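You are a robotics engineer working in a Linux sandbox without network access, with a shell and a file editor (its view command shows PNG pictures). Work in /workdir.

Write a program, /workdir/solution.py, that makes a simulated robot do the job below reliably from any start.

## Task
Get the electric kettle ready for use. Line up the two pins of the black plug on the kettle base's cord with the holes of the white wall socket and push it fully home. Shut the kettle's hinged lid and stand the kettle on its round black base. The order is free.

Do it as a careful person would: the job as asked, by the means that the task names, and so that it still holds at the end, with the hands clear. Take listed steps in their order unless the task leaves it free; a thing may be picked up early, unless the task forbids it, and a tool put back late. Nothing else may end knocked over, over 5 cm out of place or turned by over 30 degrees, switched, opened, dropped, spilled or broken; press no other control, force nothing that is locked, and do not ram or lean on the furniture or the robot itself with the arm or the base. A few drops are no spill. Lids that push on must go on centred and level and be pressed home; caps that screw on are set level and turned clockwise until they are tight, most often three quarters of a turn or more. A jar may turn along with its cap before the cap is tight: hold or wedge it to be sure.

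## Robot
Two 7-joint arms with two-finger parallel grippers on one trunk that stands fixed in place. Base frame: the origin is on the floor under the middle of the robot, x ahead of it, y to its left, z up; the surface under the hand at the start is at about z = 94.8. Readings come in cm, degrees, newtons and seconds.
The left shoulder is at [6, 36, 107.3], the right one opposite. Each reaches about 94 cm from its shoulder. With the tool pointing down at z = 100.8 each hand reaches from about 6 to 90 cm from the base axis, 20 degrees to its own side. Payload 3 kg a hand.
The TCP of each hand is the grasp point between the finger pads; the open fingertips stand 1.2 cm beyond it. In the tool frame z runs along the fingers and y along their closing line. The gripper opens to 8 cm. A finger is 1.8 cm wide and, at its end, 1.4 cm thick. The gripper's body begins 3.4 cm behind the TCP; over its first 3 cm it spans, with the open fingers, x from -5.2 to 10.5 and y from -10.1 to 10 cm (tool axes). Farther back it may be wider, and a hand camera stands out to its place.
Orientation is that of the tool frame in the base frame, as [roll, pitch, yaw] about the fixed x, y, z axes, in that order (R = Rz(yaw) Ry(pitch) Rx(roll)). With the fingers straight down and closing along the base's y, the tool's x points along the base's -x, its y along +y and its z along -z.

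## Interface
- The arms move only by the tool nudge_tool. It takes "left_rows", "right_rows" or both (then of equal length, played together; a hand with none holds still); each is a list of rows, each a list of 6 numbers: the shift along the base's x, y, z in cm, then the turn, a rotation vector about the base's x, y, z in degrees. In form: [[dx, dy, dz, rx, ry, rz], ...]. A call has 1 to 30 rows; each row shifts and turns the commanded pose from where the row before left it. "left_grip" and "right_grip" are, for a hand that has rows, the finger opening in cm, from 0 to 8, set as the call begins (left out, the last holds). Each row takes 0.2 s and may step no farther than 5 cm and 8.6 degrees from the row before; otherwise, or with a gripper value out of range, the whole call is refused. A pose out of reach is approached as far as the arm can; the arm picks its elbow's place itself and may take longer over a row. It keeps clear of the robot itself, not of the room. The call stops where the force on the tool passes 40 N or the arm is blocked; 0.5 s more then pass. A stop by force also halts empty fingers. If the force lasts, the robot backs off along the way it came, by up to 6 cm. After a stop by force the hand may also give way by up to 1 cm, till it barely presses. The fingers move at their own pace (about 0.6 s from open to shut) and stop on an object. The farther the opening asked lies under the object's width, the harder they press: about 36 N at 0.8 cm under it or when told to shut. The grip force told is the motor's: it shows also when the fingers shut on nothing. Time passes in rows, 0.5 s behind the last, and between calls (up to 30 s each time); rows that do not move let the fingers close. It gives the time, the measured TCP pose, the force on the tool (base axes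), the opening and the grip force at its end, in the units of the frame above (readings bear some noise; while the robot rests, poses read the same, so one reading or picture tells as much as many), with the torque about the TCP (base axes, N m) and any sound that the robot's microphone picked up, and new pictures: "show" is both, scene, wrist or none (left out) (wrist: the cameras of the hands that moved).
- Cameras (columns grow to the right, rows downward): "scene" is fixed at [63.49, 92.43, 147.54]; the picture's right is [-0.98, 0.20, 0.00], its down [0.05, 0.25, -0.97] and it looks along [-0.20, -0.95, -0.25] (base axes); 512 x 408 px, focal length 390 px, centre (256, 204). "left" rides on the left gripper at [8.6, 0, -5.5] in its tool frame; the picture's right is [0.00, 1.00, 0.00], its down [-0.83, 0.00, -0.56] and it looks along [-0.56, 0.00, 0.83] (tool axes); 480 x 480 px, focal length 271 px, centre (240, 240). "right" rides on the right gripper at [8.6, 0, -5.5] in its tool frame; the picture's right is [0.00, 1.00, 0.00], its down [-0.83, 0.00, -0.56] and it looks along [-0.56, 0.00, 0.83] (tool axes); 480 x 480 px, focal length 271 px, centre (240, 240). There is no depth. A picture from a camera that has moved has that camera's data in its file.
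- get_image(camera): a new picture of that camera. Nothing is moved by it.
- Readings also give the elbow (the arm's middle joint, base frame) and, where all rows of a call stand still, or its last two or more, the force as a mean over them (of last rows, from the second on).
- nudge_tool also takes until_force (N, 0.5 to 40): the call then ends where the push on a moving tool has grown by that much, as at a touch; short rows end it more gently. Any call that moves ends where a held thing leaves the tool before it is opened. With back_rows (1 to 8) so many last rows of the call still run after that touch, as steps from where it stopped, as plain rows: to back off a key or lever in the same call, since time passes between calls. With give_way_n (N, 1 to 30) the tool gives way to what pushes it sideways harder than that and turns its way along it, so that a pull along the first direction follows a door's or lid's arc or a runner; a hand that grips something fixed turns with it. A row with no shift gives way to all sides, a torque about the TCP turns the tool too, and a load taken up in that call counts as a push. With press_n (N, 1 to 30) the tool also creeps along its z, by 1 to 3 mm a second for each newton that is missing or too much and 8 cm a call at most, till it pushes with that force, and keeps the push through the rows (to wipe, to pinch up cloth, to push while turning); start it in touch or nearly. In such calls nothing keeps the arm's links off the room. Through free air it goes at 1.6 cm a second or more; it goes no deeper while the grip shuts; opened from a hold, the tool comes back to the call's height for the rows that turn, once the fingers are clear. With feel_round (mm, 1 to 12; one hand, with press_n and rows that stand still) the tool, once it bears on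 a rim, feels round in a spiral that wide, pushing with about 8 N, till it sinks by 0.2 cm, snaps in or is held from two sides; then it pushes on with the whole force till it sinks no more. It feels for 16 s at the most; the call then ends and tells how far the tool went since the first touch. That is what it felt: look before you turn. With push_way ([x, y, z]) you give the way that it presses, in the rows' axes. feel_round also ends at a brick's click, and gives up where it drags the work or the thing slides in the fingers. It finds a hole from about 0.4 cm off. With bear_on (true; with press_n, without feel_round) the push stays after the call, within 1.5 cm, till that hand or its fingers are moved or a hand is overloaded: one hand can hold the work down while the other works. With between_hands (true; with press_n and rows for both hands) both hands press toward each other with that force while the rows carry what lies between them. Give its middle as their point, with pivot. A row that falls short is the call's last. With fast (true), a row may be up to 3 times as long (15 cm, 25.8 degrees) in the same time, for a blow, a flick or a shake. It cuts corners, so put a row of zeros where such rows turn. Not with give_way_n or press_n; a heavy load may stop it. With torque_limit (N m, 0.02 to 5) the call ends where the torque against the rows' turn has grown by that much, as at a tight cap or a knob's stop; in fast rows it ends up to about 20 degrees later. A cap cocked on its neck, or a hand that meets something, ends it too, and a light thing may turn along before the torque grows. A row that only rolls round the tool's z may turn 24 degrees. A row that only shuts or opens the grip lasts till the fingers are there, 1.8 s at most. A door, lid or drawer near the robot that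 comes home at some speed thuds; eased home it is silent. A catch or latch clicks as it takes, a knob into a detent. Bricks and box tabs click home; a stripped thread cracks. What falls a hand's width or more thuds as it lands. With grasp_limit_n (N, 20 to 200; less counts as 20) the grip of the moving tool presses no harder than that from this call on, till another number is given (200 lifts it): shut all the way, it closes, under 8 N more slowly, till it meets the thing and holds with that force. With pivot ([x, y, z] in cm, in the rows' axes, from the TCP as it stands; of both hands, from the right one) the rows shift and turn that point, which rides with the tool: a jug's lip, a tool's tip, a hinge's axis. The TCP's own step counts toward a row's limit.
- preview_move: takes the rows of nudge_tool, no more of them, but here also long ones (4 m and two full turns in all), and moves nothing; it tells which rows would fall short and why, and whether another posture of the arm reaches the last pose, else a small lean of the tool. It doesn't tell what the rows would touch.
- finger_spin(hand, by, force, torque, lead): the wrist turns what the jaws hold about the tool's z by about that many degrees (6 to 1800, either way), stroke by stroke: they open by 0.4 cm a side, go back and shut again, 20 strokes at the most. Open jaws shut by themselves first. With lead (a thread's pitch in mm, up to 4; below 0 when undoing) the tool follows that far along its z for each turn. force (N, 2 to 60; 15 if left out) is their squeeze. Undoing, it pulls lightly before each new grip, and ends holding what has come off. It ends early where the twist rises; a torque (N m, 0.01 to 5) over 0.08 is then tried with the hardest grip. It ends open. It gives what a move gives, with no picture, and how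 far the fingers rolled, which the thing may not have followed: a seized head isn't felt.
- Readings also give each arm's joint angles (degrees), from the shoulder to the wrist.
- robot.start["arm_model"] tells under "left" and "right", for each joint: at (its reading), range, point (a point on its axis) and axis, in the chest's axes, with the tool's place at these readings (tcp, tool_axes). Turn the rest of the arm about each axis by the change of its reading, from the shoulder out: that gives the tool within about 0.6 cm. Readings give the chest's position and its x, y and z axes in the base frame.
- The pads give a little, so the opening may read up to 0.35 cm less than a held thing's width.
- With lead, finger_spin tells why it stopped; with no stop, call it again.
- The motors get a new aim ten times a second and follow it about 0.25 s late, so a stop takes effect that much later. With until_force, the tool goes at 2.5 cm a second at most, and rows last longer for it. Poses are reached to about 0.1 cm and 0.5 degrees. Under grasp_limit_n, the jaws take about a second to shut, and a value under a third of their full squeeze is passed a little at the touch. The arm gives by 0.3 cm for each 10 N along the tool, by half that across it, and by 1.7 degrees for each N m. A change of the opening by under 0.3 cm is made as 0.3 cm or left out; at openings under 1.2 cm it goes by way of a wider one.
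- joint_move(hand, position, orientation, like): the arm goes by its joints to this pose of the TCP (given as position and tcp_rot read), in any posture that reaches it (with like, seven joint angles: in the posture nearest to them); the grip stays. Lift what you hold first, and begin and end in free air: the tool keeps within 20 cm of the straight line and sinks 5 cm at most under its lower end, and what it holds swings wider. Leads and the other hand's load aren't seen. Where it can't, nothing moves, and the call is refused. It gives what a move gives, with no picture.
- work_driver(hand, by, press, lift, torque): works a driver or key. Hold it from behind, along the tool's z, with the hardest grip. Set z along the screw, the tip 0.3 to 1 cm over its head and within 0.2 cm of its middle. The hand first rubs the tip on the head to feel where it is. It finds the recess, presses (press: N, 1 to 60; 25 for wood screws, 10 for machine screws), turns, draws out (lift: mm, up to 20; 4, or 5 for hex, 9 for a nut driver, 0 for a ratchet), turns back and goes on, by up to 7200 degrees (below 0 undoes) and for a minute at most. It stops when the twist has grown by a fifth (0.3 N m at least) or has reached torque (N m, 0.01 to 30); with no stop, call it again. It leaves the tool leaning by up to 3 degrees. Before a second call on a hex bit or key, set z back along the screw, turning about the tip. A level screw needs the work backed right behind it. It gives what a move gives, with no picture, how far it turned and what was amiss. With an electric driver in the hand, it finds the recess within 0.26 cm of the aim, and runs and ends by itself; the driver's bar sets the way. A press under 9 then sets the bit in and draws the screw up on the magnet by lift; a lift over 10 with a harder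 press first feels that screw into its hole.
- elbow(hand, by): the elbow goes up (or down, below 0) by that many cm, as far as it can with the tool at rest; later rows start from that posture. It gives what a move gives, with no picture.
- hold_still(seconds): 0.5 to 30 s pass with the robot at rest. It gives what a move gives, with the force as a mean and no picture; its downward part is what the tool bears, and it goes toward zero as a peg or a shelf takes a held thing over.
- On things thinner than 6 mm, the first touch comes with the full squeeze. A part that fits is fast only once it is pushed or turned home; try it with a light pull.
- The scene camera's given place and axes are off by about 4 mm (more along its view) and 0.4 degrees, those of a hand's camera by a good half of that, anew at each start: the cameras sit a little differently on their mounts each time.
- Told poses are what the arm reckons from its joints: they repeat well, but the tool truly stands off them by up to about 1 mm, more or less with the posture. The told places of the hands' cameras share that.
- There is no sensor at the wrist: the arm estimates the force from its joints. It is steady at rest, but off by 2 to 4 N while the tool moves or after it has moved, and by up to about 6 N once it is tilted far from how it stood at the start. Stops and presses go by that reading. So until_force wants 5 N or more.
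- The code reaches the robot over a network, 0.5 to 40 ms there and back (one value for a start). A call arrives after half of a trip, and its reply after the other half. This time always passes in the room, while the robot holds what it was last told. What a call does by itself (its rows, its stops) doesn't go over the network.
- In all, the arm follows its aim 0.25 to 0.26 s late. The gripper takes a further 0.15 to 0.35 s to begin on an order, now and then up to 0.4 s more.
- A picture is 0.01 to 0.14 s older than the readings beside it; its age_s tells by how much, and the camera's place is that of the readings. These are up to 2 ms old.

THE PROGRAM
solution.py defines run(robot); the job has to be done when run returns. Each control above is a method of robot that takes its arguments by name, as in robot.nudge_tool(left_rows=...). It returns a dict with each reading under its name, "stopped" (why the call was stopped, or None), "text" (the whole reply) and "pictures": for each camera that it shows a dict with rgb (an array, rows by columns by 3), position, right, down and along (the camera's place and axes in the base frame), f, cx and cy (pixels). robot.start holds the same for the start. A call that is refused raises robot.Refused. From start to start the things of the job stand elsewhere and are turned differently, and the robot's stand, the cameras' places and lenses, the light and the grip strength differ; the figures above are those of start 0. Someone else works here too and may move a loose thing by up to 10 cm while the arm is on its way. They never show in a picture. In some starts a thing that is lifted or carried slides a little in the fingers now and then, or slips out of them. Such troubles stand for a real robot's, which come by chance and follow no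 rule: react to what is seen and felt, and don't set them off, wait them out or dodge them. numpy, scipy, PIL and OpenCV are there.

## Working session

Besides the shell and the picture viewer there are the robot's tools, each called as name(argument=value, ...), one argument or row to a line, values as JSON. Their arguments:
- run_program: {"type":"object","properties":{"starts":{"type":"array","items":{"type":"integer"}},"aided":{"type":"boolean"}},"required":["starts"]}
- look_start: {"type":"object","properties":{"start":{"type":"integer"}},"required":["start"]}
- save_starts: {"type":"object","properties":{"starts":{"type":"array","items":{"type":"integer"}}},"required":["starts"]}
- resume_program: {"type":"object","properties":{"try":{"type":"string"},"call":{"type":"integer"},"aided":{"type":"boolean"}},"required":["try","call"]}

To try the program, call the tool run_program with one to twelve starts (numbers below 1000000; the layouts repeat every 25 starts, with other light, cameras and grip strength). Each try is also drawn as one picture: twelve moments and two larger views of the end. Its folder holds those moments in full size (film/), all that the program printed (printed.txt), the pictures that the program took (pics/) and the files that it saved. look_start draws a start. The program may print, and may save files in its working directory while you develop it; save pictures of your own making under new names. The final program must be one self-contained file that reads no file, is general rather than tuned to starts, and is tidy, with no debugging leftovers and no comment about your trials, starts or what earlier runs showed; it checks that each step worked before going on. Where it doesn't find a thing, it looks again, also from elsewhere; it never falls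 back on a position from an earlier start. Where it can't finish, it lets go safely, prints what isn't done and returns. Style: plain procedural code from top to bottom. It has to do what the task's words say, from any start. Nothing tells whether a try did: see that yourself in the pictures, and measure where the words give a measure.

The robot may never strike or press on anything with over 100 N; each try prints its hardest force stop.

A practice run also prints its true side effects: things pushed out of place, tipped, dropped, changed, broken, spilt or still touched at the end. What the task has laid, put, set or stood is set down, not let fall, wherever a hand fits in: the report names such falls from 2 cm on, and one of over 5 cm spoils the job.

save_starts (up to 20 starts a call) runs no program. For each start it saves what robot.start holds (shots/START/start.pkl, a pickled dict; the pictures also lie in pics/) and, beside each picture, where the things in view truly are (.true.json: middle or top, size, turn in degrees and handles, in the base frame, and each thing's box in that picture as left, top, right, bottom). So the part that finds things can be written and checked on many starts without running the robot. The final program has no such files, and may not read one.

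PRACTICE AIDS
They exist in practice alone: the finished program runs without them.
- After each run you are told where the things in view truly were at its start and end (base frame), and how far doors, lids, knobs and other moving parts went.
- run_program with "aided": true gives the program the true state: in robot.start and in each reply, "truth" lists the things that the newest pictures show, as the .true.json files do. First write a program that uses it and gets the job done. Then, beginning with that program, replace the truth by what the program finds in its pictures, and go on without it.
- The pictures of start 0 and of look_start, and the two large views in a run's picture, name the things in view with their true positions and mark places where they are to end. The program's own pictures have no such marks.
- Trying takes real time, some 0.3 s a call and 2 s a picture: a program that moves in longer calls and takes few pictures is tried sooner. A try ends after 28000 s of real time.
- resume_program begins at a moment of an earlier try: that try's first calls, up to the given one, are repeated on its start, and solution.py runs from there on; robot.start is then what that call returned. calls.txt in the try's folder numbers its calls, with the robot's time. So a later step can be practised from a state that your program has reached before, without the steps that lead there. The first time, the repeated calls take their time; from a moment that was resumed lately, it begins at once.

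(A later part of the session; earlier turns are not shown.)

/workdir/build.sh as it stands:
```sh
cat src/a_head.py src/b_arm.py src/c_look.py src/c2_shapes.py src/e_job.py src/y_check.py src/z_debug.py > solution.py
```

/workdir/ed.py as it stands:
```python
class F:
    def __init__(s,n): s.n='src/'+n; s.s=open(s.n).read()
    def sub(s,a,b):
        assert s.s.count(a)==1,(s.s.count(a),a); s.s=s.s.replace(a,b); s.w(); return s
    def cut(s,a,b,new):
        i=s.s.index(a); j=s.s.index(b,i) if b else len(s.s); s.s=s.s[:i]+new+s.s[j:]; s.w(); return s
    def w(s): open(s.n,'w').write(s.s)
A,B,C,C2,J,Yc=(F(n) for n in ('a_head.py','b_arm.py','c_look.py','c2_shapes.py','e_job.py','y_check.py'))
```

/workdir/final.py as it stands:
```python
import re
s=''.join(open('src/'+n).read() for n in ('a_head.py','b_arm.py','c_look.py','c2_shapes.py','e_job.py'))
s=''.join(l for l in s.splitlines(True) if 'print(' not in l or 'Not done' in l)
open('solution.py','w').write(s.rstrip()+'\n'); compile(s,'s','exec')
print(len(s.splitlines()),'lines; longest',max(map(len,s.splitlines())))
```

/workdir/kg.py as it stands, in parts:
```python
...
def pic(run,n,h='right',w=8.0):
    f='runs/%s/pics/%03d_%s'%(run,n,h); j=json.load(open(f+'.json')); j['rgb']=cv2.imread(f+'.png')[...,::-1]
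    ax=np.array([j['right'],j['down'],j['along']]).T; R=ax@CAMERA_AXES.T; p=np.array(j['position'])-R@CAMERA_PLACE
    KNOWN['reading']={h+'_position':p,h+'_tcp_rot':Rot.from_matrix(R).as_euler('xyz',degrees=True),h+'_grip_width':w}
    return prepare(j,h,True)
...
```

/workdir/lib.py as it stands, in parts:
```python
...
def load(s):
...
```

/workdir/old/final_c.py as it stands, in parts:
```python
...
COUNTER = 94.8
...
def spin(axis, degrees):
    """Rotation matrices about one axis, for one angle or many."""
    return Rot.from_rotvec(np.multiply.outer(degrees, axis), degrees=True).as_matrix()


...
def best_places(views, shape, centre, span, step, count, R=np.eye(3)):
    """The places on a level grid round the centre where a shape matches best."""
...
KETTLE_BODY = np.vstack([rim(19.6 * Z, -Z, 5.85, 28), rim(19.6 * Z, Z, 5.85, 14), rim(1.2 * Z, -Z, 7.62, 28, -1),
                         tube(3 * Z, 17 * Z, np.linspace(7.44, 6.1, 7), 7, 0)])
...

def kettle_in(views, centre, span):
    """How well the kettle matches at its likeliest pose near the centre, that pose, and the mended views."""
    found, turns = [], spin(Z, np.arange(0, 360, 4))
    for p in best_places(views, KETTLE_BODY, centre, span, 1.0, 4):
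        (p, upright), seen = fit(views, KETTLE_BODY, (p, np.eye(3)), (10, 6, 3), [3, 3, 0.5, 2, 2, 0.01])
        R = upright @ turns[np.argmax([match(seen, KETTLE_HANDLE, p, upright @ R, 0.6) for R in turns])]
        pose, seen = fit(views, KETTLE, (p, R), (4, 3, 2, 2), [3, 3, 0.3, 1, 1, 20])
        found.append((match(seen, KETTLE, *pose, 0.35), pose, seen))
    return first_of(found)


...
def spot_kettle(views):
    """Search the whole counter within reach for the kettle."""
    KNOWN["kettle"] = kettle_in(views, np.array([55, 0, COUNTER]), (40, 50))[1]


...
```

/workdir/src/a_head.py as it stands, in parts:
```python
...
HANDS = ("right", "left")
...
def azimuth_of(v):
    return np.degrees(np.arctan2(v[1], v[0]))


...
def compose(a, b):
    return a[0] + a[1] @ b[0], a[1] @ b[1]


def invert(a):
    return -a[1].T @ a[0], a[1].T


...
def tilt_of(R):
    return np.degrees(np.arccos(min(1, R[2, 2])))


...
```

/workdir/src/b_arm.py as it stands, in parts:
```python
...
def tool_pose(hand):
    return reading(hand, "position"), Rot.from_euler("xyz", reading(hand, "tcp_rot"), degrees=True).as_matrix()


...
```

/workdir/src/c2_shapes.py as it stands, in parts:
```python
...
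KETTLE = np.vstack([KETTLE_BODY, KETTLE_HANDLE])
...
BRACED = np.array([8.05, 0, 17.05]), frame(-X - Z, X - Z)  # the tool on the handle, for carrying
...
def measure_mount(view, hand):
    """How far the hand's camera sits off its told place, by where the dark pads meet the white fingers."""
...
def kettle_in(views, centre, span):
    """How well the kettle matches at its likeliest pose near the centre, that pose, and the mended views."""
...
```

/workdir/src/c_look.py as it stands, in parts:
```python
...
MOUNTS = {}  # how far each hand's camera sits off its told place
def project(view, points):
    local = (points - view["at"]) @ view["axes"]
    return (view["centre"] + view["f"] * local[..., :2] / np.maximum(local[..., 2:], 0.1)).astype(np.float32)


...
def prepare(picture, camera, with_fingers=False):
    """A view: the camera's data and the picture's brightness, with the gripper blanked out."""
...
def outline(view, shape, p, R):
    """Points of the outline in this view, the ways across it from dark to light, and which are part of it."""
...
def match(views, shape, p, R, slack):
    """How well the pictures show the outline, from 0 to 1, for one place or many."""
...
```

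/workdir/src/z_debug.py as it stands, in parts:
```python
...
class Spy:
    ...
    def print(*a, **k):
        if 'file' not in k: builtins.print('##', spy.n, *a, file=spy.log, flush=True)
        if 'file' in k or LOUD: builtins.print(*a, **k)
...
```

```bash
cd /workdir && python kg.py 055_start801 206 246 249 >/dev/null; sed -n 172,190p runs/055_start801/calls.txt | tr '\n' '|'; python - <<'E'
from kg import *
for n in (197,203,206,240,246,249,250):
    pic('055_start801',n); p,R=tool_pose('right'); k=compose((p,R),invert(BRACED)); print(n,p,k[0],round(tilt_of(k[1]),1),round(azimuth_of(k[1][:,0])))
E
```

```text
172 294.8 s nudge_tool|173 296.8 s joint_move|174 298.6 s nudge_tool|175 302.4 s nudge_tool|176 304.6 s joint_move|177 306.4 s joint_move|178 308.1 s joint_move|179 309.0 s nudge_tool|180 310.9 s joint_move|181 312.2 s joint_move|182 313.1 s nudge_tool|183 315.6 s joint_move|184 316.5 s nudge_tool|185 319.3 s joint_move|186 321.5 s joint_move|187 322.8 s joint_move|188 324.5 s nudge_tool|189 326.3 s joint_move|190 327.6 s joint_move|197 [ 34.32  -2.63 119.55] [ 32.15   5.16 102.51] 0.3 -75
203 [ 32.99   2.75 114.22] [30.81 10.55 97.19] 0.3 -75
206 [ 33.6   -1.75 114.26] [31.27  6.45 97.44] 1.6 -74
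240 [ 36.5  -10.11 120.7 ] [ 33.58  -2.69 103.62] 0.5 -70
246 [ 34.41  -5.12 115.23] [31.55  2.41 98.18] 0.2 -70
249 [ 34.87  -9.73 115.07] [30.96  0.63 99.81] 10.7 -69
250 [ 34.87  -9.73 115.07] [30.96  0.63 99.81] 10.7 -69
```

View /workdir/v/a.png

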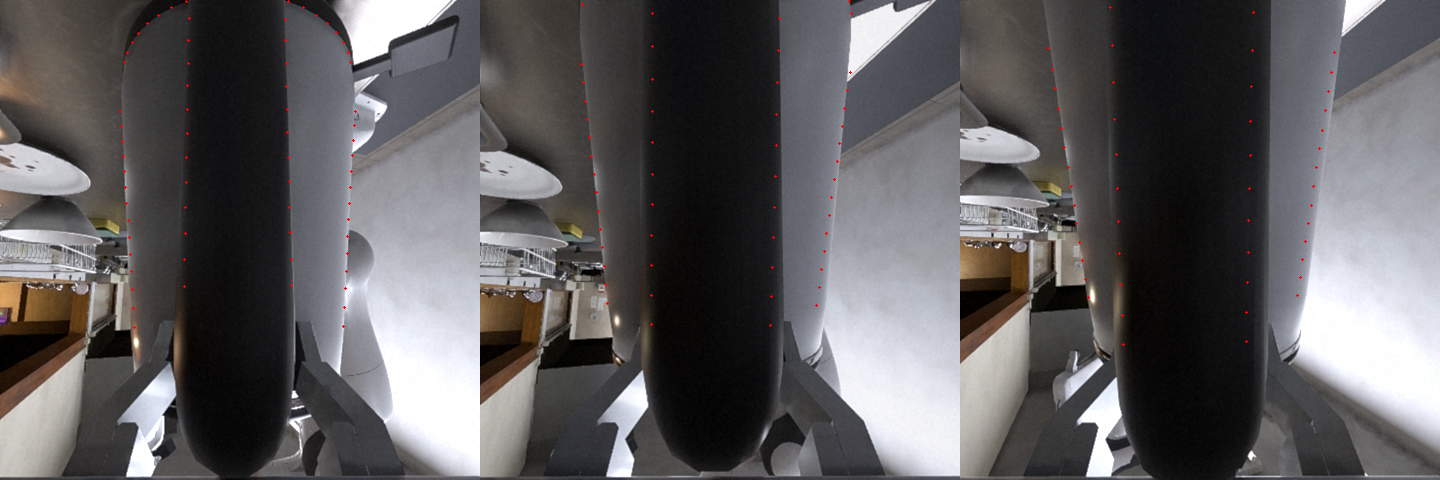

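```bash
cd /workdir && cat > kf.py <<'E'
from kg import *
def views(run,ns):
    out=[]
    for n in ns:
        f=glob.glob('runs/%s/pics/%03d_*.png'%(run,n))[0]; h=f[:-4].split('_')[-1]
        pic(run,n,h); j=json.load(open(f[:-4]+'.json')); j['rgb']=cv2.imread(f)[...,::-1]
        out.append(dict(prepare(j,h),file=f))
    return out
def mount2(run):
    MOUNTS.clear()
    for h in HANDS: measure_mount(pic(run,0,h),h)
def draw(seen,shape,pose,s=110,z=3):
    ims=[]
    for v in seen:
        im=cv2.resize(cv2.imread(v['file']),None,fx=z,fy=z,interpolation=cv2.INTER_CUBIC); pt,_,sh=outline(v,shape,*pose); P=(project(v,pt[sh])+.5)*z-.5
        for q in P: cv2.circle(im,tuple(q.round().astype(int).tolist()),2,(0,0,255),-1)
        ims.append(cv2.resize(cv2.getRectSubPix(im,(2*s*z,2*s*z),tuple(((P.max(0)+P.min(0))/2).tolist())),(330,330),interpolation=cv2.INTER_AREA))
    return np.hstack(ims)
if __name__=='__main__':
    run='055_start801'; mount2(run); print(MOUNTS); rows=[]
    for ns,at in (((182,185,191,194),[31,10,94.8]),((224,227,231,235),[31.3,2,97.4]),((224,227,231,235),[31.3,2,94.8]),((266,269,274,277),[31,.6,99.8]),((266,269,274,277),[31,.6,94.8]),((287,289,293,296),[31,.6,94.8])):
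        sc,pose,seen=kettle_in(views(run,ns),np.array(at),(18,18))
        print(ns,at,'%.2f'%sc,pose[0],'%.1f %.0f'%(tilt_of(pose[1]),azimuth_of(pose[1][:,0])),np.array([match([v],KETTLE,*pose,.35) for v in seen]))
        rows.append(draw(seen,KETTLE,pose))
    cv2.imwrite('v/a.png',np.vstack([rows[1],rows[3]]))
E
python kf.py
```

```text
{'right': array([ 0.13, -0.08,  0.18]), 'left': array([0.13, 0.09, 0.44])}
(182, 185, 191, 194) [31, 10, 94.8] 0.67 [30.81 10.66 94.87] 0.1 -75 [0.6  0.77 0.59 0.71]
(224, 227, 231, 235) [31.3, 2, 97.4] 0.68 [31.43  1.94 94.89] 0.2 -71 [0.59 0.75 0.62 0.77]
(224, 227, 231, 235) [31.3, 2, 94.8] 0.68 [31.43  1.94 94.89] 0.2 -71 [0.59 0.75 0.62 0.77]
(266, 269, 274, 277) [31, 0.6, 99.8] 0.24 [32.36 -1.   98.79] 1.3 -149 [0.19 0.12 0.47 0.16]
(266, 269, 274, 277) [31, 0.6, 94.8] 0.64 [32.21 -2.66 94.9 ] 0.2 -70 [0.51 0.76 0.61 0.7 ]
(287, 289, 293, 296) [31, 0.6, 94.8] 0.66 [32.3  -2.77 94.82] 0.2 -70 [0.6  0.76 0.59 0.71]
```

```bash
cd /workdir && cat > kf2.py <<'E'
from kf import *
import time
run='055_start801'; mount2(run); rng=np.random.default_rng(0)
for ns in ((224,227,231,235),(266,269,274,277)):
  V=views(run,ns)
  for z in (94.8,97.2,97.4,97.6,97.8,98.2,99,100):
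    t=time.time(); at=np.array([31.3,2,z])+rng.normal(size=3)*[1,1,0]
    sc,pose,seen=kettle_in(V,at,(18,18))
    print(z,'%.2f'%sc,pose[0],'%.1f %.0f'%(tilt_of(pose[1]),azimuth_of(pose[1][:,0])),np.array([match([v],KETTLE,*pose,.35) for v in seen]),'%.1fs'%(time.time()-t))
E
python kf2.py
```

```text
94.8 0.68 [31.43  1.94 94.89] 0.2 -71 [0.59 0.75 0.62 0.77] 0.3s
97.2 0.68 [31.43  1.95 94.89] 0.2 -71 [0.59 0.75 0.62 0.77] 0.3s
97.4 0.68 [31.43  1.96 94.92] 0.3 -71 [0.59 0.75 0.62 0.77] 0.3s
97.6 0.68 [31.43  1.95 94.9 ] 0.2 -71 [0.59 0.75 0.62 0.77] 0.3s
97.8 0.68 [31.42  1.99 94.94] 0.3 -71 [0.59 0.75 0.62 0.76] 0.3s
98.2 0.54 [31.52  2.36 95.3 ] 0.1 -70 [0.32 0.46 0.63 0.76] 0.3s
99 0.26 [31.83  2.83 98.77] 0.5 -72 [0.28 0.16 0.27 0.34] 0.3s
100 0.28 [ 48.63  -3.31 100.57] 1.0 76 [0.18 0.37 0.22 0.37] 0.3s
94.8 0.64 [32.21 -2.66 94.9 ] 0.2 -70 [0.51 0.76 0.61 0.7 ] 0.3s
97.2 0.64 [32.21 -2.65 94.9 ] 0.2 -70 [0.51 0.76 0.61 0.7 ] 0.3s
97.4 0.64 [32.21 -2.65 94.9 ] 0.2 -70 [0.51 0.76 0.61 0.7 ] 0.3s
97.6 0.64 [32.21 -2.65 94.91] 0.2 -70 [0.5  0.76 0.61 0.7 ] 0.3s
97.8 0.64 [32.21 -2.65 94.91] 0.2 -70 [0.5  0.76 0.61 0.7 ] 0.3s
98.2 0.62 [32.14 -2.39 95.22] 1.1 -70 [0.45 0.73 0.6  0.71] 0.3s
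99 0.26 [32.36 -3.23 98.95] 1.9 -155 [0.25 0.2  0.38 0.2 ] 0.3s
100 0.25 [32.33 -1.11 98.5 ] 3.2 -148 [0.18 0.16 0.51 0.14] 0.3s
```

```bash
cd /workdir && cat > /tmp/e.py <<'E'
from ed import *
C2.sub('''def kettle_in(views, centre, span):
    """How well the kettle matches at its likeliest pose near the centre, that pose, and the mended views."""
    found, turns = [], spin(Z, np.arange(0, 360, 4))
    for p in best_places(views, KETTLE_BODY, centre, span, 1.0, 4):
''','''def kettle_in(views, centre, span, heights=(0, 1.7, 3.5)):
    """How well the kettle matches at its likeliest pose near the centre, that pose, and the mended views."""
    starts = [p for up in heights
              for p in best_places(views, KETTLE_BODY, np.append(centre[:2], COUNTER + up), span, 1.0, 4)]
    found, turns = [], spin(Z, np.arange(0, 360, 4))
    for p in starts:
''')
C2.sub('kettle_in(views, np.array([55, 0, COUNTER]), (40, 50))[1]','kettle_in(views, (55, 0), (40, 50), heights=[0])[1]')
E
PYTHONPATH=. python /tmp/e.py; python final.py; python kf2.py | awk 'NR%4==0'; cat > kf3.py <<'E'
from kf import *
import importlib.util
sp=importlib.util.spec_from_file_location('oldm','old/final_c.py'); O=importlib.util.module_from_spec(sp); sp.loader.exec_module(O)
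B={800:(81.5,-34.5,98.3),801:(86,-3.8,96.5),803:(86,-5,96.5),804:(86,-10.5,96.5),805:(84.9,-3,96.5),806:(79.8,-5.4,96.5),808:(80.1,-3.9,96.5),809:(86,-1.7,96.5),810:(77.8,-7.6,96.5),812:(79.5,-5.1,96.5),815:(86,-3,96.5),818:(79.3,-7.5,96.5)}
for s,b in B.items():
    run='055_start%d'%s; mount2(run); ns=sorted({int(f.split('/')[-1][:3]) for f in glob.glob('runs/%s/pics/*.png'%run)}); b=np.array(b)
    V=views(run,ns[-6:-3]); o=[]
    for f in (O.kettle_in,kettle_in):
        sc,pose,_=f(V,b,(12,12)); o+=['%.2f'%sc,pose[0]-b,'%.1f'%tilt_of(pose[1])]
    V=views(run,ns[1:5]); at=O.kettle_in(V,np.array([40,0,94.8]),(30,40))[1][0]; at[2]=94.8
    a,c=O.kettle_in(V,at,(18,18)),kettle_in(V,at,(18,18))
    print(s,*o,'| first %.2f'%c[0],c[1][0]-a[1][0])
E
python kf3.py
```

```text
1364 lines; longest 119
97.6 0.68 [31.43  1.94 94.89] 0.2 -71 [0.59 0.75 0.62 0.77] 1.0s
100 0.68 [31.43  1.94 94.89] 0.2 -71 [0.59 0.75 0.62 0.77] 1.0s
97.6 0.64 [32.21 -2.66 94.9 ] 0.2 -70 [0.51 0.76 0.61 0.7 ] 1.0s
100 0.64 [32.21 -2.66 94.9 ] 0.2 -70 [0.51 0.76 0.61 0.7 ] 1.0s
800 0.68 [0.34 0.29 0.02] 1.0 0.68 [0.34 0.29 0.02] 1.0 | first 0.63 [0. 0. 0.]
801 0.77 [ 0.35 -0.19 -0.11] 0.4 0.77 [ 0.35 -0.19 -0.11] 0.4 | first 0.66 [0. 0. 0.]
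803 0.77 [ 0.12 -0.08 -0.13] 0.7 0.77 [ 0.17 -0.17 -0.25] 0.7 | first 0.65 [0. 0. 0.]
804 0.75 [ 0.33  0.24 -0.05] 0.6 0.75 [ 0.33  0.24 -0.05] 0.6 | first 0.65 [0. 0. 0.]
805 0.74 [ 0.32 -0.55 -0.06] 0.9 0.74 [ 0.32 -0.55 -0.06] 0.9 | first 0.73 [0. 0. 0.]
806 0.75 [ 0.54 -0.17 -0.01] 0.5 0.75 [ 0.54 -0.17 -0.01] 0.5 | first 0.64 [0. 0. 0.]
808 0.76 [ 0.43 -0.29 -0.16] 0.5 0.76 [ 0.45 -0.29 -0.16] 0.5 | first 0.66 [0. 0. 0.]
809 0.78 [ 0.14 -0.1  -0.09] 0.5 0.78 [ 0.08 -0.11 -0.12] 0.5 | first 0.67 [ 0. -0.  0.]
810 0.73 [ 0.16 -0.02 -0.1 ] 0.4 0.73 [ 0.16 -0.02 -0.1 ] 0.4 | first 0.70 [0. 0. 0.]
812 0.73 [ 0.12  0.08 -0.04] 0.6 0.73 [ 0.12  0.08 -0.04] 0.6 | first 0.68 [0. 0. 0.]
815 0.76 [ 0.13 -0.21 -0.12] 0.7 0.76 [ 0.08 -0.22 -0.14] 0.5 | first 0.70 [-0.   -0.01  0.04]
818 0.72 [ 0.34 -0.13 -0.23] 0.1 0.72 [ 0.34 -0.13 -0.23] 0.1 | first 0.63 [0. 0. 0.]
```

```bash
cd /workdir && cp solution.py old/final_d.py; sh build.sh; python -c "import solution"
```

```text
(no output)
```

run_program(
  starts=[913,916,920,924,919,900,905,904,901,945,949,902],
)

```text
start 913: the program ran to its end; ended at 567 s after 340 calls; force stops 0; side effects: none; picture: runs/056_start913/film.png
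truly, at the start (base frame, cm): kettle plug middle [63.2, -12.7, 96.9], turned 120.0 degrees; wall socket middle [95.2, -21.5, 103.6], turned -90.0 degrees; kettle lid middle [32.6, 9.5, 120.4], turned to 81.8 degrees (shut 0.0, open 82.0); kettle middle [30.5, 10.2, 104.6], turned -20.0 degrees; kettle base top [84.7, -7.4, 96.5], turned 146.0 degrees; dish cloth middle [58.2, -27.2, 94.9], its own corners [[47.8, -16.3, 95.1], [47.2, -37.0, 94.9], [68.1, -37.7, 94.9], [68.6, -17.0, 94.9]], 100% lying open
truly, at the end (base frame, cm): kettle plug middle [93.8, -21.5, 103.6], turned -90.0 degrees; wall socket middle [95.2, -21.5, 103.6], turned -90.0 degrees; kettle lid middle [85.8, -7.4, 116.3], turned to -0.0 degrees (shut 0.0, open 82.0); kettle middle [83.1, -7.9, 106.2], turned -170.0 degrees; teacup middle [102.0, -27.0, 113.1], turned -40.0 degrees; kitchen scale tare button middle [71.4, -40.5, 96.7], slid to -0.0 (shut 0.0, open 0.2); kitchen scale middle [80.0, -35.0, 95.7], turned -90.0 degrees; dish cloth middle [58.2, -27.2, 94.9], its own corners [[47.8, -16.3, 95.1], [47.2, -37.0, 94.9], [68.1, -37.7, 94.9], [68.6, -17.0, 94.9]], 100% lying open; teacup middle [102.0, -14.5, 113.1], turned -50.0 degrees; kettle base cord middle [89.4, -19.8, 97.3]; kettle base middle [86.0, -7.5, 95.9], turned -135.0 degrees; kettle switch middle [79.0, 1.2, 98.6], turned to 0.0 degrees (shut 0.0, open 14.0); teacup middle [102.0, -2.0, 113.1], turned -60.0 degrees; breaded croquette middle [56.5, -3.0, 96.2]; tumbler middle [113.0, -20.0, 114.6], turned -90.0 degrees; noodle bowl middle [56.5, 50.0, 98.7], turned -90.0 degrees
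truly, parts that move: kettle lid turns from 0 (shut) to 82 (open) degrees: 81.8 at the start, -0 to 81.8 on the way, -0 at the end; kettle switch turns from 0 (shut) to 14 (open) degrees: 0 at the start, 0 to 0 on the way, 0 at the end; kitchen scale tare button slides from 0 (shut) to 2 (open) mm: -0 at the start, -0 to -0 on the way, -0 at the end

start 916: the program ran to its end; ended at 383 s after 235 calls; force stops 0; side effects: none; picture: runs/056_start916/film.png
truly, at the start (base frame, cm): kettle plug middle [79.2, -11.6, 96.9], turned 87.0 degrees; wall socket middle [95.2, -11.5, 103.6], turned -90.0 degrees; kettle lid middle [34.3, 1.6, 120.4], turned to 81.8 degrees (shut 0.0, open 82.0); kettle middle [32.1, 1.4, 104.6], turned 3.0 degrees; kettle base top [81.5, 4.3, 96.5], turned -95.0 degrees
truly, at the end (base frame, cm): kettle plug middle [93.8, -11.5, 103.6], turned -90.0 degrees; wall socket middle [95.2, -11.5, 103.6], turned -90.0 degrees; kettle lid middle [81.6, 6.1, 116.3], turned to -0.0 degrees (shut 0.0, open 82.0); kettle middle [78.8, 5.6, 106.2], turned -170.0 degrees; kitchen scale tare button middle [71.4, -30.5, 96.7], slid to -0.0 (shut 0.0, open 0.2); dish cloth middle [58.2, -17.2, 94.9], its own corners [[47.8, -6.3, 95.1], [47.2, -27.0, 94.9], [68.1, -27.7, 94.9], [68.6, -7.0, 94.9]], 100% lying open; kitchen scale middle [80.0, -25.0, 95.7], turned -90.0 degrees; light switch rocker middle [93.4, -37.0, 134.3], turned to 7.0 degrees (shut -7.0, open 7.0); teacup middle [102.0, -17.0, 113.1], turned -40.0 degrees; kettle base cord middle [92.1, -6.0, 97.6]; teacup middle [102.0, -4.5, 113.1], turned -50.0 degrees; breaded croquette middle [56.5, 7.0, 96.2]; kettle base middle [81.8, 6.2, 95.9],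 turned -87.0 degrees; kettle switch middle [74.8, 14.7, 98.6], turned to 0.0 degrees (shut 0.0, open 14.0); breaded croquette middle [57.4, 12.4, 96.2]; teacup middle [102.0, 8.0, 113.1], turned -60.0 degrees
truly, parts that move: kettle lid turns from 0 (shut) to 82 (open) degrees: 81.8 at the start, -0 to 81.8 on the way, -0 at the end; kettle switch turns from 0 (shut) to 14 (open) degrees: 0 at the start, 0 to 0 on the way, 0 at the end; soap pump slides from 0 (shut) to 14 (open) mm: -0 at the start, -0 to -0 on the way, -0 at the end; kitchen scale tare button slides from 0 (shut) to 2 (open) mm: -0 at the start, -0 to -0 on the way, -0 at the end; light switch rocker turns from -7 (shut) to 7 (open) degrees: 7 at the start, 7 to 7 on the way, 7 at the end

start 920: the program ran to its end; ended at 379 s after 240 calls; force stops 0; side effects: none; picture: runs/056_start920/film.png
truly, at the start (base frame, cm): kettle plug middle [71.7, -30.9, 96.9], turned 12.0 degrees; wall socket middle [95.2, -31.5, 103.6], turned -90.0 degrees; kettle lid middle [33.6, 9.9, 120.4], turned to 81.8 degrees (shut 0.0, open 82.0); kettle middle [32.5, 8.1, 104.6], turned 58.0 degrees; kettle base top [83.3, -17.0, 96.5], turned -169.0 degrees
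truly, at the end (base frame, cm): kettle plug middle [93.8, -31.5, 103.6], turned -90.0 degrees; wall socket middle [95.2, -31.5, 103.6], turned -90.0 degrees; kettle lid middle [83.7, -17.4, 116.3], turned to -0.0 degrees (shut 0.0, open 82.0); kettle middle [80.9, -17.8, 106.2], turned -170.0 degrees; teacup middle [102.0, -37.0, 113.1], turned -40.0 degrees; kitchen scale tare button middle [71.4, -50.5, 96.7], slid to -0.0 (shut 0.0, open 0.2); kitchen scale middle [80.0, -45.0, 95.7], turned -90.0 degrees; kettle base cord middle [86.6, -30.2, 96.8]; dish cloth middle [58.2, -37.2, 94.9], its own corners [[47.8, -26.3, 95.1], [47.2, -47.0, 94.9], [68.1, -47.7, 94.9], [68.6, -27.0, 94.9]], 100% lying open; teacup middle [102.0, -24.5, 113.1], turned -50.0 degrees; kettle base middle [83.7, -17.3, 95.9], turned -146.0 degrees; kettle switch middle [76.9, -8.7, 98.6], turned to 0.0 degrees (shut 0.0, open 14.0); teacup middle [102.0, -12.0, 113.1], turned -60.0 degrees; breaded croquette middle [56.5, -13.0, 96.2]; sponge middle [52.0, 59.0, 96.4]; tumbler middle [113.0, -30.0, 114.6], turned -90.0 degrees
truly, parts that move: kettle lid turns from 0 (shut) to 82 (open) degrees: 81.8 at the start, -0 to 81.8 on the way, -0 at the end; kettle switch turns from 0 (shut) to 14 (open) degrees: 0 at the start, 0 to 0 on the way, 0 at the end; soap pump slides from 0 (shut) to 14 (open) mm: -0 at the start, -0 to -0 on the way, -0 at the end; kitchen scale tare button slides from 0 (shut) to 2 (open) mm: -0 at the start, -0 to -0 on the way, -0 at the end

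start 924: the program ran to its end; ended at 386 s after 243 calls; force stops 0; side effects: none; picture: runs/056_start924/film.png
truly, at the start (base frame, cm): kettle plug middle [68.3, -0.6, 96.9], turned -18.0 degrees; wall socket middle [95.2, -21.5, 103.6], turned -90.0 degrees; kettle lid middle [31.0, -2.4, 120.4], turned to 81.8 degrees (shut 0.0, open 82.0); kettle middle [32.1, -4.2, 104.6], turned 119.0 degrees; kettle base top [83.7, -4.8, 96.5], turned 94.0 degrees
truly, at the end (base frame, cm): kettle plug middle [93.8, -21.5, 103.6], turned -90.0 degrees; wall socket middle [95.2, -21.5, 103.6], turned -90.0 degrees; kettle lid middle [86.0, -10.1, 116.3], turned to -0.0 degrees (shut 0.0, open 82.0); kettle middle [83.2, -10.6, 106.2], turned -170.0 degrees; teacup middle [102.0, -27.0, 113.1], turned -40.0 degrees; kitchen scale tare button middle [71.4, -40.5, 96.7], slid to -0.0 (shut 0.0, open 0.2); kitchen scale middle [80.0, -35.0, 95.7], turned -90.0 degrees; dish cloth middle [58.2, -27.2, 94.9], its own corners [[47.8, -16.3, 95.1], [47.2, -37.0, 94.9], [68.1, -37.7, 94.9], [68.6, -17.0, 94.9]], 100% lying open; kettle base cord middle [90.4, -21.2, 98.0]; teacup middle [102.0, -14.5, 113.1], turned -50.0 degrees; kettle base middle [86.0, -9.7, 95.9], turned -136.0 degrees; kettle switch middle [79.2, -1.5, 98.6], turned to 0.0 degrees (shut 0.0, open 14.0); teacup middle [102.0, -2.0, 113.1], turned -60.0 degrees; breaded croquette middle [56.3, -3.0, 96.2]; tumbler middle [113.0, -20.0, 114.6], turned -90.0 degrees; noodle bowl middle [56.5, 50.0, 98.7], turned -90.0 degrees
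truly, parts that move: kettle lid turns from 0 (shut) to 82 (open) degrees: 81.8 at the start, -0 to 81.8 on the way, -0 at the end; kettle switch turns from 0 (shut) to 14 (open) degrees: 0 at the start, 0 to 0 on the way, 0 at the end; soap pump slides from 0 (shut) to 14 (open) mm: -0 at the start, -0 to -0 on the way, -0 at the end; spray bottle trigger turns from 0 (shut) to 20 (open) degrees: -0 at the start, -0 to -0 on the way, -0 at the end; kitchen scale tare button slides from 0 (shut) to 2 (open) mm: -0 at the start, -0 to -0 on the way, -0 at the end

start 919: the program ran to its end; ended at 579 s after 357 calls; force stops 0; side effects: none; picture: runs/056_start919/film.png
truly, at the start (base frame, cm): kettle plug middle [78.0, -28.1, 96.8], turned 43.0 degrees; wall socket middle [100.2, -26.5, 103.6], turned -90.0 degrees; kettle lid middle [35.0, 12.3, 120.4], turned to 81.8 degrees (shut 0.0, open 82.0); kettle middle [36.0, 10.3, 104.6], turned 115.0 degrees; kettle base top [85.1, -10.6, 96.5], turned -94.0 degrees; kettle switch middle [43.7, 16.6, 97.0], turned to 0.0 degrees (shut 0.0, open 14.0); breaded croquette middle [60.7, 8.0, 96.2]; side plate middle [61.5, 25.0, 95.8], turned -90.0 degrees; breaded croquette middle [61.6, 2.7, 96.2]; steel pan middle [61.5, 0.0, 96.8], turned -90.0 degrees; breaded croquette middle [62.4, -2.6, 96.2]; measuring jug middle [79.5, 19.0, 102.0], turned -90.0 degrees
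truly, at the end (base frame, cm): kettle plug middle [98.8, -26.5, 103.6], turned -90.0 degrees; wall socket middle [100.2, -26.5, 103.6], turned -90.0 degrees; kettle lid middle [86.2, -9.1, 116.3], turned to -0.0 degrees (shut 0.0, open 82.0); kettle middle [83.4, -9.5, 106.2], turned -170.0 degrees; dish cloth middle [63.2, -32.2, 94.9], its own corners [[52.8, -21.3, 95.1], [52.2, -42.0, 94.9], [73.1, -42.7, 94.9], [73.6, -22.0, 94.9]], 100% lying open; kitchen scale middle [85.0, -40.0, 95.7], turned -90.0 degrees; light switch rocker middle [98.4, -52.0, 134.3], turned to 7.0 degrees (shut -7.0, open 7.0); teacup middle [107.0, -32.0, 113.1], turned -40.0 degrees; kettle base cord middle [97.1, -21.6, 97.1]; teacup middle [107.0, -19.5, 113.1], turned -50.0 degrees; breaded croquette middle [61.5, -8.0, 96.2]; kettle base middle [86.3, -9.0, 95.9], turned -75.0 degrees; kettle switch middle [79.4, -0.3, 98.6], turned to 0.0 degrees (shut 0.0, open 14.0); breaded croquette middle [62.4, -2.6, 96.2]; teacup middle [107.0, -7.0, 113.1], turned -60.0 degrees; steel pan middle [61.5, 0.0, 96.8], turned -90.0 degrees
truly, parts that move: kettle lid turns from 0 (shut) to 82 (open) degrees: 81.8 at the start, -0 to 81.8 on the way, -0 at the end; kettle switch turns from 0 (shut) to 14 (open) degrees: 0 at the start, 0 to 0 on the way, 0 at the end; kitchen scale tare button slides from 0 (shut) to 2 (open) mm: -0 at the start, -0 to -0 on the way, -0 at the end; light switch rocker turns from -7 (shut) to 7 (open) degrees: 7 at the start, 7 to 7 on the way, 7 at the end

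start 900: the program ran to its end; ended at 381 s after 237 calls; force stops 0; side effects: none; picture: runs/056_start900/film.png
truly, at the start (base frame, cm): kettle plug middle [77.6, -12.7, 96.9], turned -76.0 degrees; wall socket middle [95.2, -16.5, 103.6], turned -90.0 degrees; kettle lid middle [27.4, 22.7, 120.4], turned to 82.0 degrees (shut 0.0, open 82.0); kettle middle [28.8, 21.0, 104.6], turned 129.0 degrees; kettle base top [78.8, -33.0, 98.3], turned 56.0 degrees; light switch rocker middle [93.4, -42.0, 134.3], turned to 7.0 degrees (shut -7.0, open 7.0); dish cloth middle [58.2, -22.2, 94.9], its own corners [[47.8, -11.3, 95.1], [47.2, -32.0, 94.9], [68.1, -32.7, 94.9], [68.6, -12.0, 94.9]], 100% lying open; kettle base middle [78.8, -33.0, 97.8], turned 56.0 degrees; kettle base cord middle [73.5, -17.7, 97.7]; kitchen scale middle [80.0, -30.0, 95.7], turned -90.0 degrees
truly, at the end (base frame, cm): kettle plug middle [93.8, -16.5, 103.6], turned -90.0 degrees; wall socket middle [95.2, -16.5, 103.6], turned -90.0 degrees; kettle lid middle [81.5, -35.0, 118.1], turned to -0.0 degrees (shut 0.0, open 82.0); kettle middle [78.7, -35.4, 108.0], turned -170.0 degrees; kettle switch middle [74.7, -26.3, 100.4], turned to 0.0 degrees (shut 0.0, open 14.0); teacup middle [102.0, -22.0, 113.1], turned -40.0 degrees; light switch rocker middle [93.4, -42.0, 134.3], turned to 7.0 degrees (shut -7.0, open 7.0); teacup middle [102.0, -9.5, 113.1], turned -50.0 degrees; dish cloth middle [58.2, -22.2, 94.9], its own corners [[47.8, -11.3, 95.1], [47.2, -32.0, 94.9], [68.1, -32.7, 94.9], [68.6, -12.0, 94.9]], 100% lying open; kitchen scale middle [80.0, -30.0, 95.7], turned -90.0 degrees; kettle base cord middle [90.3, -20.5, 97.4]; kitchen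 scale tare button middle [71.4, -35.5, 96.7], slid to -0.0 (shut 0.0, open 0.2); kettle base middle [81.5, -34.7, 97.7], turned 7.0 degrees; teacup middle [102.0, 3.0, 113.1], turned -60.0 degrees; breaded croquette middle [56.5, 2.0, 96.2]; breaded croquette middle [57.4, 7.4, 96.2]
truly, parts that move: kettle lid turns from 0 (shut) to 82 (open) degrees: 82 at the start, -0 to 82 on the way, -0 at the end; light switch rocker turns from -7 (shut) to 7 (open) degrees: 7 at the start, 7 to 7 on the way, 7 at the end; kettle switch turns from 0 (shut) to 14 (open) degrees: 0 at the start, 0 to 0 on the way, 0 at the end; soap pump slides from 0 (shut) to 14 (open) mm: -0 at the start, -0 to -0 on the way, -0 at the end; spray bottle trigger turns from 0 (shut) to 20 (open) degrees: -0 at the start, -0 to -0 on the way, -0 at the end; kitchen scale tare button slides from 0 (shut) to 2 (open) mm: -0 at the start, -0 to -0 on the way, -0 at the end

start 905: the program ran to its end; ended at 734 s after 402 calls; force stops 0; side effects: none; picture: runs/056_start905/film.png
truly, at the start (base frame, cm): kettle plug middle [77.4, -16.7, 96.9], turned 13.0 degrees; wall socket middle [95.2, -16.5, 103.6], turned -90.0 degrees; kettle lid middle [50.0, -5.7, 114.7], turned to -0.0 degrees (shut 0.0, open 82.0); kettle middle [47.7, -7.2, 104.6], turned -149.0 degrees; kettle base top [85.9, -2.7, 96.5], turned -169.0 degrees; kettle switch middle [40.7, -0.2, 97.0], turned to 0.0 degrees (shut 0.0, open 14.0); breaded croquette middle [58.9, 9.1, 96.2]; steel pan middle [58.6, 14.7, 96.8], turned -94.0 degrees; breaded croquette middle [60.6, 14.7, 96.2]; breaded croquette middle [60.8, 19.5, 96.2]; breaded croquette middle [59.9, 23.9, 96.8]
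truly, at the end (base frame, cm): kettle plug middle [93.8, -16.5, 103.6], turned -90.0 degrees; wall socket middle [95.2, -16.5, 103.6], turned -90.0 degrees; kettle lid middle [84.9, -4.4, 116.3], turned to -0.0 degrees (shut 0.0, open 82.0); kettle middle [82.1, -4.9, 106.2], turned -170.0 degrees; kitchen scale tare button middle [71.5, -36.0, 96.7], slid to -0.0 (shut 0.0, open 0.2); dish cloth middle [59.4, -20.5, 94.9], its own corners [[50.7, -8.1, 95.1], [47.0, -28.3, 94.9], [67.5, -32.4, 94.9], [71.3, -12.0, 94.9]], 100% lying open; kitchen scale middle [80.0, -30.3, 95.7], turned -89.0 degrees; kettle base cord middle [89.5, -16.7, 97.4]; teacup middle [102.0, -22.0, 113.1], turned -40.0 degrees; teacup middle [102.0, -9.5, 113.1], turned -50.0 degrees; kettle base middle [85.1, -4.4, 95.9], turned -128.0 degrees; kettle switch middle [78.1, 4.2, 98.6], turned to 0.0 degrees (shut 0.0, open 14.0); breaded croquette middle [58.9, 9.1, 96.2]; noodle bowl middle [56.5, 55.0, 98.7], turned -90.0 degrees; teacup middle [102.0, 3.0, 113.1], turned -60.0 degrees
truly, parts that move: kettle lid turns from 0 (shut) to 82 (open) degrees: -0 at the start, -0 to -0 on the way, -0 at the end; kettle switch turns from 0 (shut) to 14 (open) degrees: 0 at the start, 0 to 0 on the way, 0 at the end; spray bottle trigger turns from 0 (shut) to 20 (open) degrees: -0 at the start, -0 to -0 on the way, -0 at the end; soap pump slides from 0 (shut) to 14 (open) mm: -0 at the start, -0 to -0 on the way, -0 at the end; kitchen scale tare button slides from 0 (shut) to 2 (open) mm: -0 at the start, -0 to -0 on the way, -0 at the end

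start 904: the program ran to its end; ended at 504 s after 312 calls; force stops 0; side effects: none; picture: runs/056_start904/film.png
truly, at the start (base frame, cm): kettle plug middle [70.0, -6.6, 96.9], turned -18.0 degrees; wall socket middle [95.2, -21.5, 103.6], turned -90.0 degrees; kettle lid middle [28.4, 4.8, 120.4], turned to 81.8 degrees (shut 0.0, open 82.0); kettle middle [28.1, 7.0, 104.6], turned -84.0 degrees; kettle base top [84.4, -4.6, 96.5], turned 178.0 degrees; breaded croquette middle [55.7, 13.0, 96.2]; breaded croquette middle [56.6, 7.6, 96.2]
truly, at the end (base frame, cm): kettle plug middle [93.8, -21.5, 103.6], turned -90.0 degrees; wall socket middle [95.2, -21.5, 103.6], turned -90.0 degrees; kettle lid middle [85.9, -10.6, 116.3], turned to -0.0 degrees (shut 0.0, open 82.0); kettle middle [83.1, -11.1, 106.2], turned -170.0 degrees; dish cloth middle [58.2, -27.2, 94.9], its own corners [[47.8, -16.4, 95.1], [47.2, -37.0, 94.9], [68.1, -37.7, 94.9], [68.6, -17.0, 94.9]], 100% lying open; kitchen scale middle [80.0, -35.0, 95.7], turned -90.0 degrees; light switch rocker middle [93.3, -47.0, 134.3], turned to 7.0 degrees (shut -7.0, open 7.0); teacup middle [102.0, -27.0, 113.1], turned -40.0 degrees; kettle base cord middle [92.8, -22.4, 96.6]; kettle base middle [86.0, -10.6, 95.9], turned -105.0 degrees; teacup middle [102.0, -14.5, 113.1], turned -50.0 degrees; kettle switch middle [79.1, -2.0, 98.6], turned to 0.0 degrees (shut 0.0, open 14.0); breaded croquette middle [56.5, -3.0, 96.2]; breaded croquette middle [57.4, 2.4, 96.2]; teacup middle [102.0, -2.0, 113.1], turned -60.0 degrees; steel pan middle [56.5, 5.0, 96.8], turned -90.0 degrees
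truly, parts that move: kettle lid turns from 0 (shut) to 82 (open) degrees: 81.8 at the start, -0 to 81.8 on the way, -0 at the end; kettle switch turns from 0 (shut) to 14 (open) degrees: 0 at the start, 0 to 0 on the way, 0 at the end; spray bottle trigger turns from 0 (shut) to 20 (open) degrees: -0 at the start, -0 to -0 on the way, -0 at the end; light switch rocker turns from -7 (shut) to 7 (open) degrees: 7 at the start, 7 to 7 on the way, 7 at the end; kitchen scale tare button slides from 0 (shut) to 2 (open) mm: -0 at the start, -0 to -0 on the way, -0 at the end; soap pump slides from 0 (shut) to 14 (open) mm: -0 at the start, -0 to -0 on the way, -0 at the end

start 901: the program ran to its end; ended at 421 s after 259 calls; force stops 0; side effects: none; picture: runs/056_start901/film.png
truly, at the start (base frame, cm): kettle plug middle [75.2, -21.3, 96.9], turned -63.0 degrees; wall socket middle [95.2, -21.5, 103.6], turned -90.0 degrees; kettle lid middle [33.6, 15.2, 120.4], turned to 81.8 degrees (shut 0.0, open 82.0); kettle middle [32.5, 13.3, 104.6], turned 58.0 degrees; kettle base top [83.8, -5.9, 96.5], turned -169.0 degrees
truly, at the end (base frame, cm): kettle plug middle [93.8, -21.5, 103.6], turned -90.0 degrees; wall socket middle [95.2, -21.5, 103.6], turned -90.0 degrees; kettle lid middle [85.7, -3.8, 116.3], turned to -0.0 degrees (shut 0.0, open 82.0); kettle middle [82.9, -4.3, 106.2], turned -170.0 degrees; light switch rocker middle [93.3, -47.0, 134.3], turned to 7.0 degrees (shut -7.0, open 7.0); teacup middle [102.0, -27.0, 113.1], turned -40.0 degrees; teacup middle [102.0, -14.5, 113.1], turned -50.0 degrees; kitchen scale middle [80.0, -35.0, 95.7], turned -90.0 degrees; dish cloth middle [58.2, -27.2, 94.9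], its own corners [[47.8, -16.4, 95.1], [47.2, -37.0, 94.9], [68.1, -37.7, 94.9], [68.6, -17.0, 94.9]], 100% lying open; kettle base cord middle [87.8, -18.9, 96.3]; kitchen scale tare button middle [71.4, -40.5, 96.7], slid to -0.0 (shut 0.0, open 0.2); teacup middle [102.0, -2.0, 113.1], turned -60.0 degrees; breaded croquette middle [56.5, -3.0, 96.2]; kettle base middle [85.9, -3.8, 95.9], turned -143.0 degrees; kettle switch middle [78.9, 4.8, 98.6], turned to 0.0 degrees (shut 0.0, open 14.0); breaded croquette middle [57.4, 2.4, 96.2]
truly, parts that move: kettle lid turns from 0 (shut) to 82 (open) degrees: 81.8 at the start, -0 to 81.8 on the way, -0 at the end; kettle switch turns from 0 (shut) to 14 (open) degrees: 0 at the start, 0 to 0 on the way, 0 at the end; kitchen scale tare button slides from 0 (shut) to 2 (open) mm: -0 at the start, -0 to -0 on the way, -0 at the end; light switch rocker turns from -7 (shut) to 7 (open) degrees: 7 at the start, 7 to 7 on the way, 7 at the end

start 945: the program ran to its end; ended at 388 s after 236 calls; force stops 0; side effects: none; picture: runs/056_start945/film.png
truly, at the start (base frame, cm): kettle plug middle [71.7, -30.9, 96.9], turned 12.0 degrees; wall socket middle [95.2, -31.5, 103.6], turned -90.0 degrees; kettle lid middle [33.6, 9.9, 120.4], turned to 81.8 degrees (shut 0.0, open 82.0); kettle middle [32.5, 8.1, 104.6], turned 58.0 degrees; kettle base top [83.3, -17.0, 96.5], turned -169.0 degrees; breaded croquette middle [56.5, -13.0, 96.2]
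truly, at the end (base frame, cm): kettle plug middle [93.8, -31.5, 103.6], turned -90.0 degrees; wall socket middle [95.2, -31.5, 103.6], turned -90.0 degrees; kettle lid middle [83.4, -17.3, 116.3], turned to -0.0 degrees (shut 0.0, open 82.0); kettle middle [80.7, -17.7, 106.2], turned -170.0 degrees; light switch rocker middle [93.4, -57.0, 134.3], turned to 7.0 degrees (shut -7.0, open 7.0); kitchen scale tare button middle [71.4, -50.5, 96.7], slid to -0.0 (shut 0.0, open 0.2); kitchen scale middle [80.0, -45.0, 95.7], turned -90.0 degrees; teacup middle [102.0, -37.0, 113.1], turned -40.0 degrees; dish cloth middle [58.2, -37.2, 94.9], its own corners [[47.8, -26.3, 95.1], [47.2, -47.0, 94.9], [68.1, -47.7, 94.9], [68.6, -27.0, 94.9]], 100% lying open; kettle base cord middle [86.7, -30.2, 96.8]; teacup middle [102.0, -24.5, 113.1], turned -50.0 degrees; kettle base middle [83.6, -17.3, 95.9], turned -145.0 degrees; kettle switch middle [76.7, -8.6, 98.6], turned to 0.0 degrees (shut 0.0, open 14.0); breaded croquette middle [56.5, -13.0, 96.2]; teacup middle [102.0, -12.0, 113.1], turned -60.0 degrees
truly, parts that move: kettle lid turns from 0 (shut) to 82 (open) degrees: 81.8 at the start, -0 to 81.8 on the way, -0 at the end; kettle switch turns from 0 (shut) to 14 (open) degrees: 0 at the start, 0 to 0 on the way, 0 at the end; soap pump slides from 0 (shut) to 14 (open) mm: -0 at the start, -0 to -0 on the way, -0 at the end; light switch rocker turns from -7 (shut) to 7 (open) degrees: 7 at the start, 7 to 7 on the way, 7 at the end; kitchen scale tare button slides from 0 (shut) to 2 (open) mm: -0 at the start, -0 to -0 on the way, -0 at the end

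start 949: the program ran to its end; ended at 389 s after 242 calls; force stops 0; side effects: none; picture: runs/056_start949/film.png
truly, at the start (base frame, cm): kettle plug middle [68.3, -0.6, 96.9], turned -18.0 degrees; wall socket middle [95.2, -21.5, 103.6], turned -90.0 degrees; kettle lid middle [31.0, -2.4, 120.4], turned to 81.8 degrees (shut 0.0, open 82.0); kettle middle [32.1, -4.2, 104.6], turned 119.0 degrees; kettle base top [83.7, -4.8, 96.5], turned 94.0 degrees; kettle switch middle [39.4, 2.5, 97.0], turned to 0.0 degrees (shut 0.0, open 14.0)
truly, at the end (base frame, cm): kettle plug middle [93.7, -21.5, 103.6], turned -90.0 degrees; wall socket middle [95.2, -21.5, 103.6], turned -90.0 degrees; kettle lid middle [85.7, -9.9, 116.3], turned to -0.0 degrees (shut 0.0, open 82.0); kettle middle [82.9, -10.3, 106.2], turned -170.0 degrees; light switch rocker middle [93.4, -47.0, 134.3], turned to 7.0 degrees (shut -7.0, open 7.0); teacup middle [102.0, -27.0, 113.1], turned -40.0 degrees; kitchen scale tare button middle [71.4, -40.5, 96.7], slid to -0.0 (shut 0.0, open 0.2); kitchen scale middle [80.0, -35.0, 95.7], turned -90.0 degrees; kettle base cord middle [90.2, -21.2, 98.0]; dish cloth middle [58.2, -27.2, 94.9], its own corners [[47.8, -16.3, 95.1], [47.2, -37.0, 94.9], [68.1, -37.7, 94.9], [68.6, -17.0, 94.9]], 100% lying open; teacup middle [102.0, -14.5, 113.1], turned -50.0 degrees; kettle base middle [86.0, -9.7, 95.9], turned -138.0 degrees; kettle switch middle [78.9, -1.2, 98.6], turned to 0.0 degrees (shut 0.0, open 14.0); teacup middle [102.0, -2.0, 113.1], turned -60.0 degrees; breaded croquette middle [56.3, -3.0, 96.2]; tumbler middle [113.0, -20.0, 114.6], turned -90.0 degrees
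truly, parts that move: kettle lid turns from 0 (shut) to 82 (open) degrees: 81.8 at the start, -0 to 81.8 on the way, -0 at the end; kettle switch turns from 0 (shut) to 14 (open) degrees: 0 at the start, 0 to 0 on the way, 0 at the end; soap pump slides from 0 (shut) to 14 (open) mm: -0 at the start, -0 to -0 on the way, -0 at the end; spray bottle trigger turns from 0 (shut) to 20 (open) degrees: -0 at the start, -0 to -0 on the way, -0 at the end; light switch rocker turns from -7 (shut) to 7 (open) degrees: 7 at the start, 7 to 7 on the way, 7 at the end; kitchen scale tare button slides from 0 (shut) to 2 (open) mm: -0 at the start, -0 to -0 on the way, -0 at the end

start 902: the program ran to its end; ended at 387 s after 237 calls; force stops 0; side effects: none; picture: runs/056_start902/film.png
truly, at the start (base frame, cm): kettle plug middle [77.5, -27.9, 96.9], turned 29.0 degrees; wall socket middle [100.2, -26.5, 103.6], turned -90.0 degrees; kettle lid middle [33.6, 11.0, 120.4], turned to 81.8 degrees (shut 0.0, open 82.0); kettle middle [34.9, 9.2, 104.6], turned 123.0 degrees; kettle base top [89.9, -13.6, 96.5], turned -169.0 degrees; kettle switch middle [41.6, 16.5, 97.0], turned to 0.0 degrees (shut 0.0, open 14.0); breaded croquette middle [60.7, 8.0, 96.2]; side plate middle [61.5, 25.0, 95.8], turned -90.0 degrees; breaded croquette middle [61.6, 2.6, 96.2]; steel pan middle [61.5, 0.0, 96.8], turned -90.0 degrees
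truly, at the end (base frame, cm): kettle plug middle [98.7, -26.5, 103.6], turned -90.0 degrees; wall socket middle [100.2, -26.5, 103.6], turned -90.0 degrees; kettle lid middle [90.8, -12.5, 116.3], turned to -0.0 degrees (shut 0.0, open 82.0); kettle middle [88.1, -13.0, 106.2], turned -170.0 degrees; dish cloth middle [63.2, -32.2, 94.9], its own corners [[52.8, -21.4, 95.1], [52.2, -42.0, 94.9], [73.1, -42.7, 94.9], [73.6, -22.0, 94.9]], 100% lying open; kitchen scale tare button middle [76.4, -45.5, 96.7], slid to -0.0 (shut 0.0, open 0.2); kitchen scale middle [85.0, -40.0, 95.7], turned -90.0 degrees; kettle base cord middle [92.5, -24.8, 97.5]; teacup middle [107.0, -32.0, 113.1], turned -40.0 degrees; breaded croquette middle [61.5, -8.0, 96.2]; teacup middle [107.0, -19.5, 113.1], turned -50.0 degrees; kettle base middle [91.0, -12.1, 95.9], turned -147.0 degrees; kettle switch middle [84.0, -3.9, 98.6], turned to 0.0 degrees (shut 0.0, open 14.0); breaded croquette middle [62.4, -2.6, 96.2]; steel pan middle [61.5, 0.0, 96.8], turned -90.0 degrees; teacup middle [107.0, -7.0, 113.1], turned -60.0 degrees
truly, parts that move: kettle lid turns from 0 (shut) to 82 (open) degrees: 81.8 at the start, -0 to 81.8 on the way, -0 at the end; kettle switch turns from 0 (shut) to 14 (open) degrees: 0 at the start, 0 to 0 on the way, 0 at the end; kitchen scale tare button slides from 0 (shut) to 2 (open) mm: -0 at the start, -0 to -0 on the way, -0 at the end
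```

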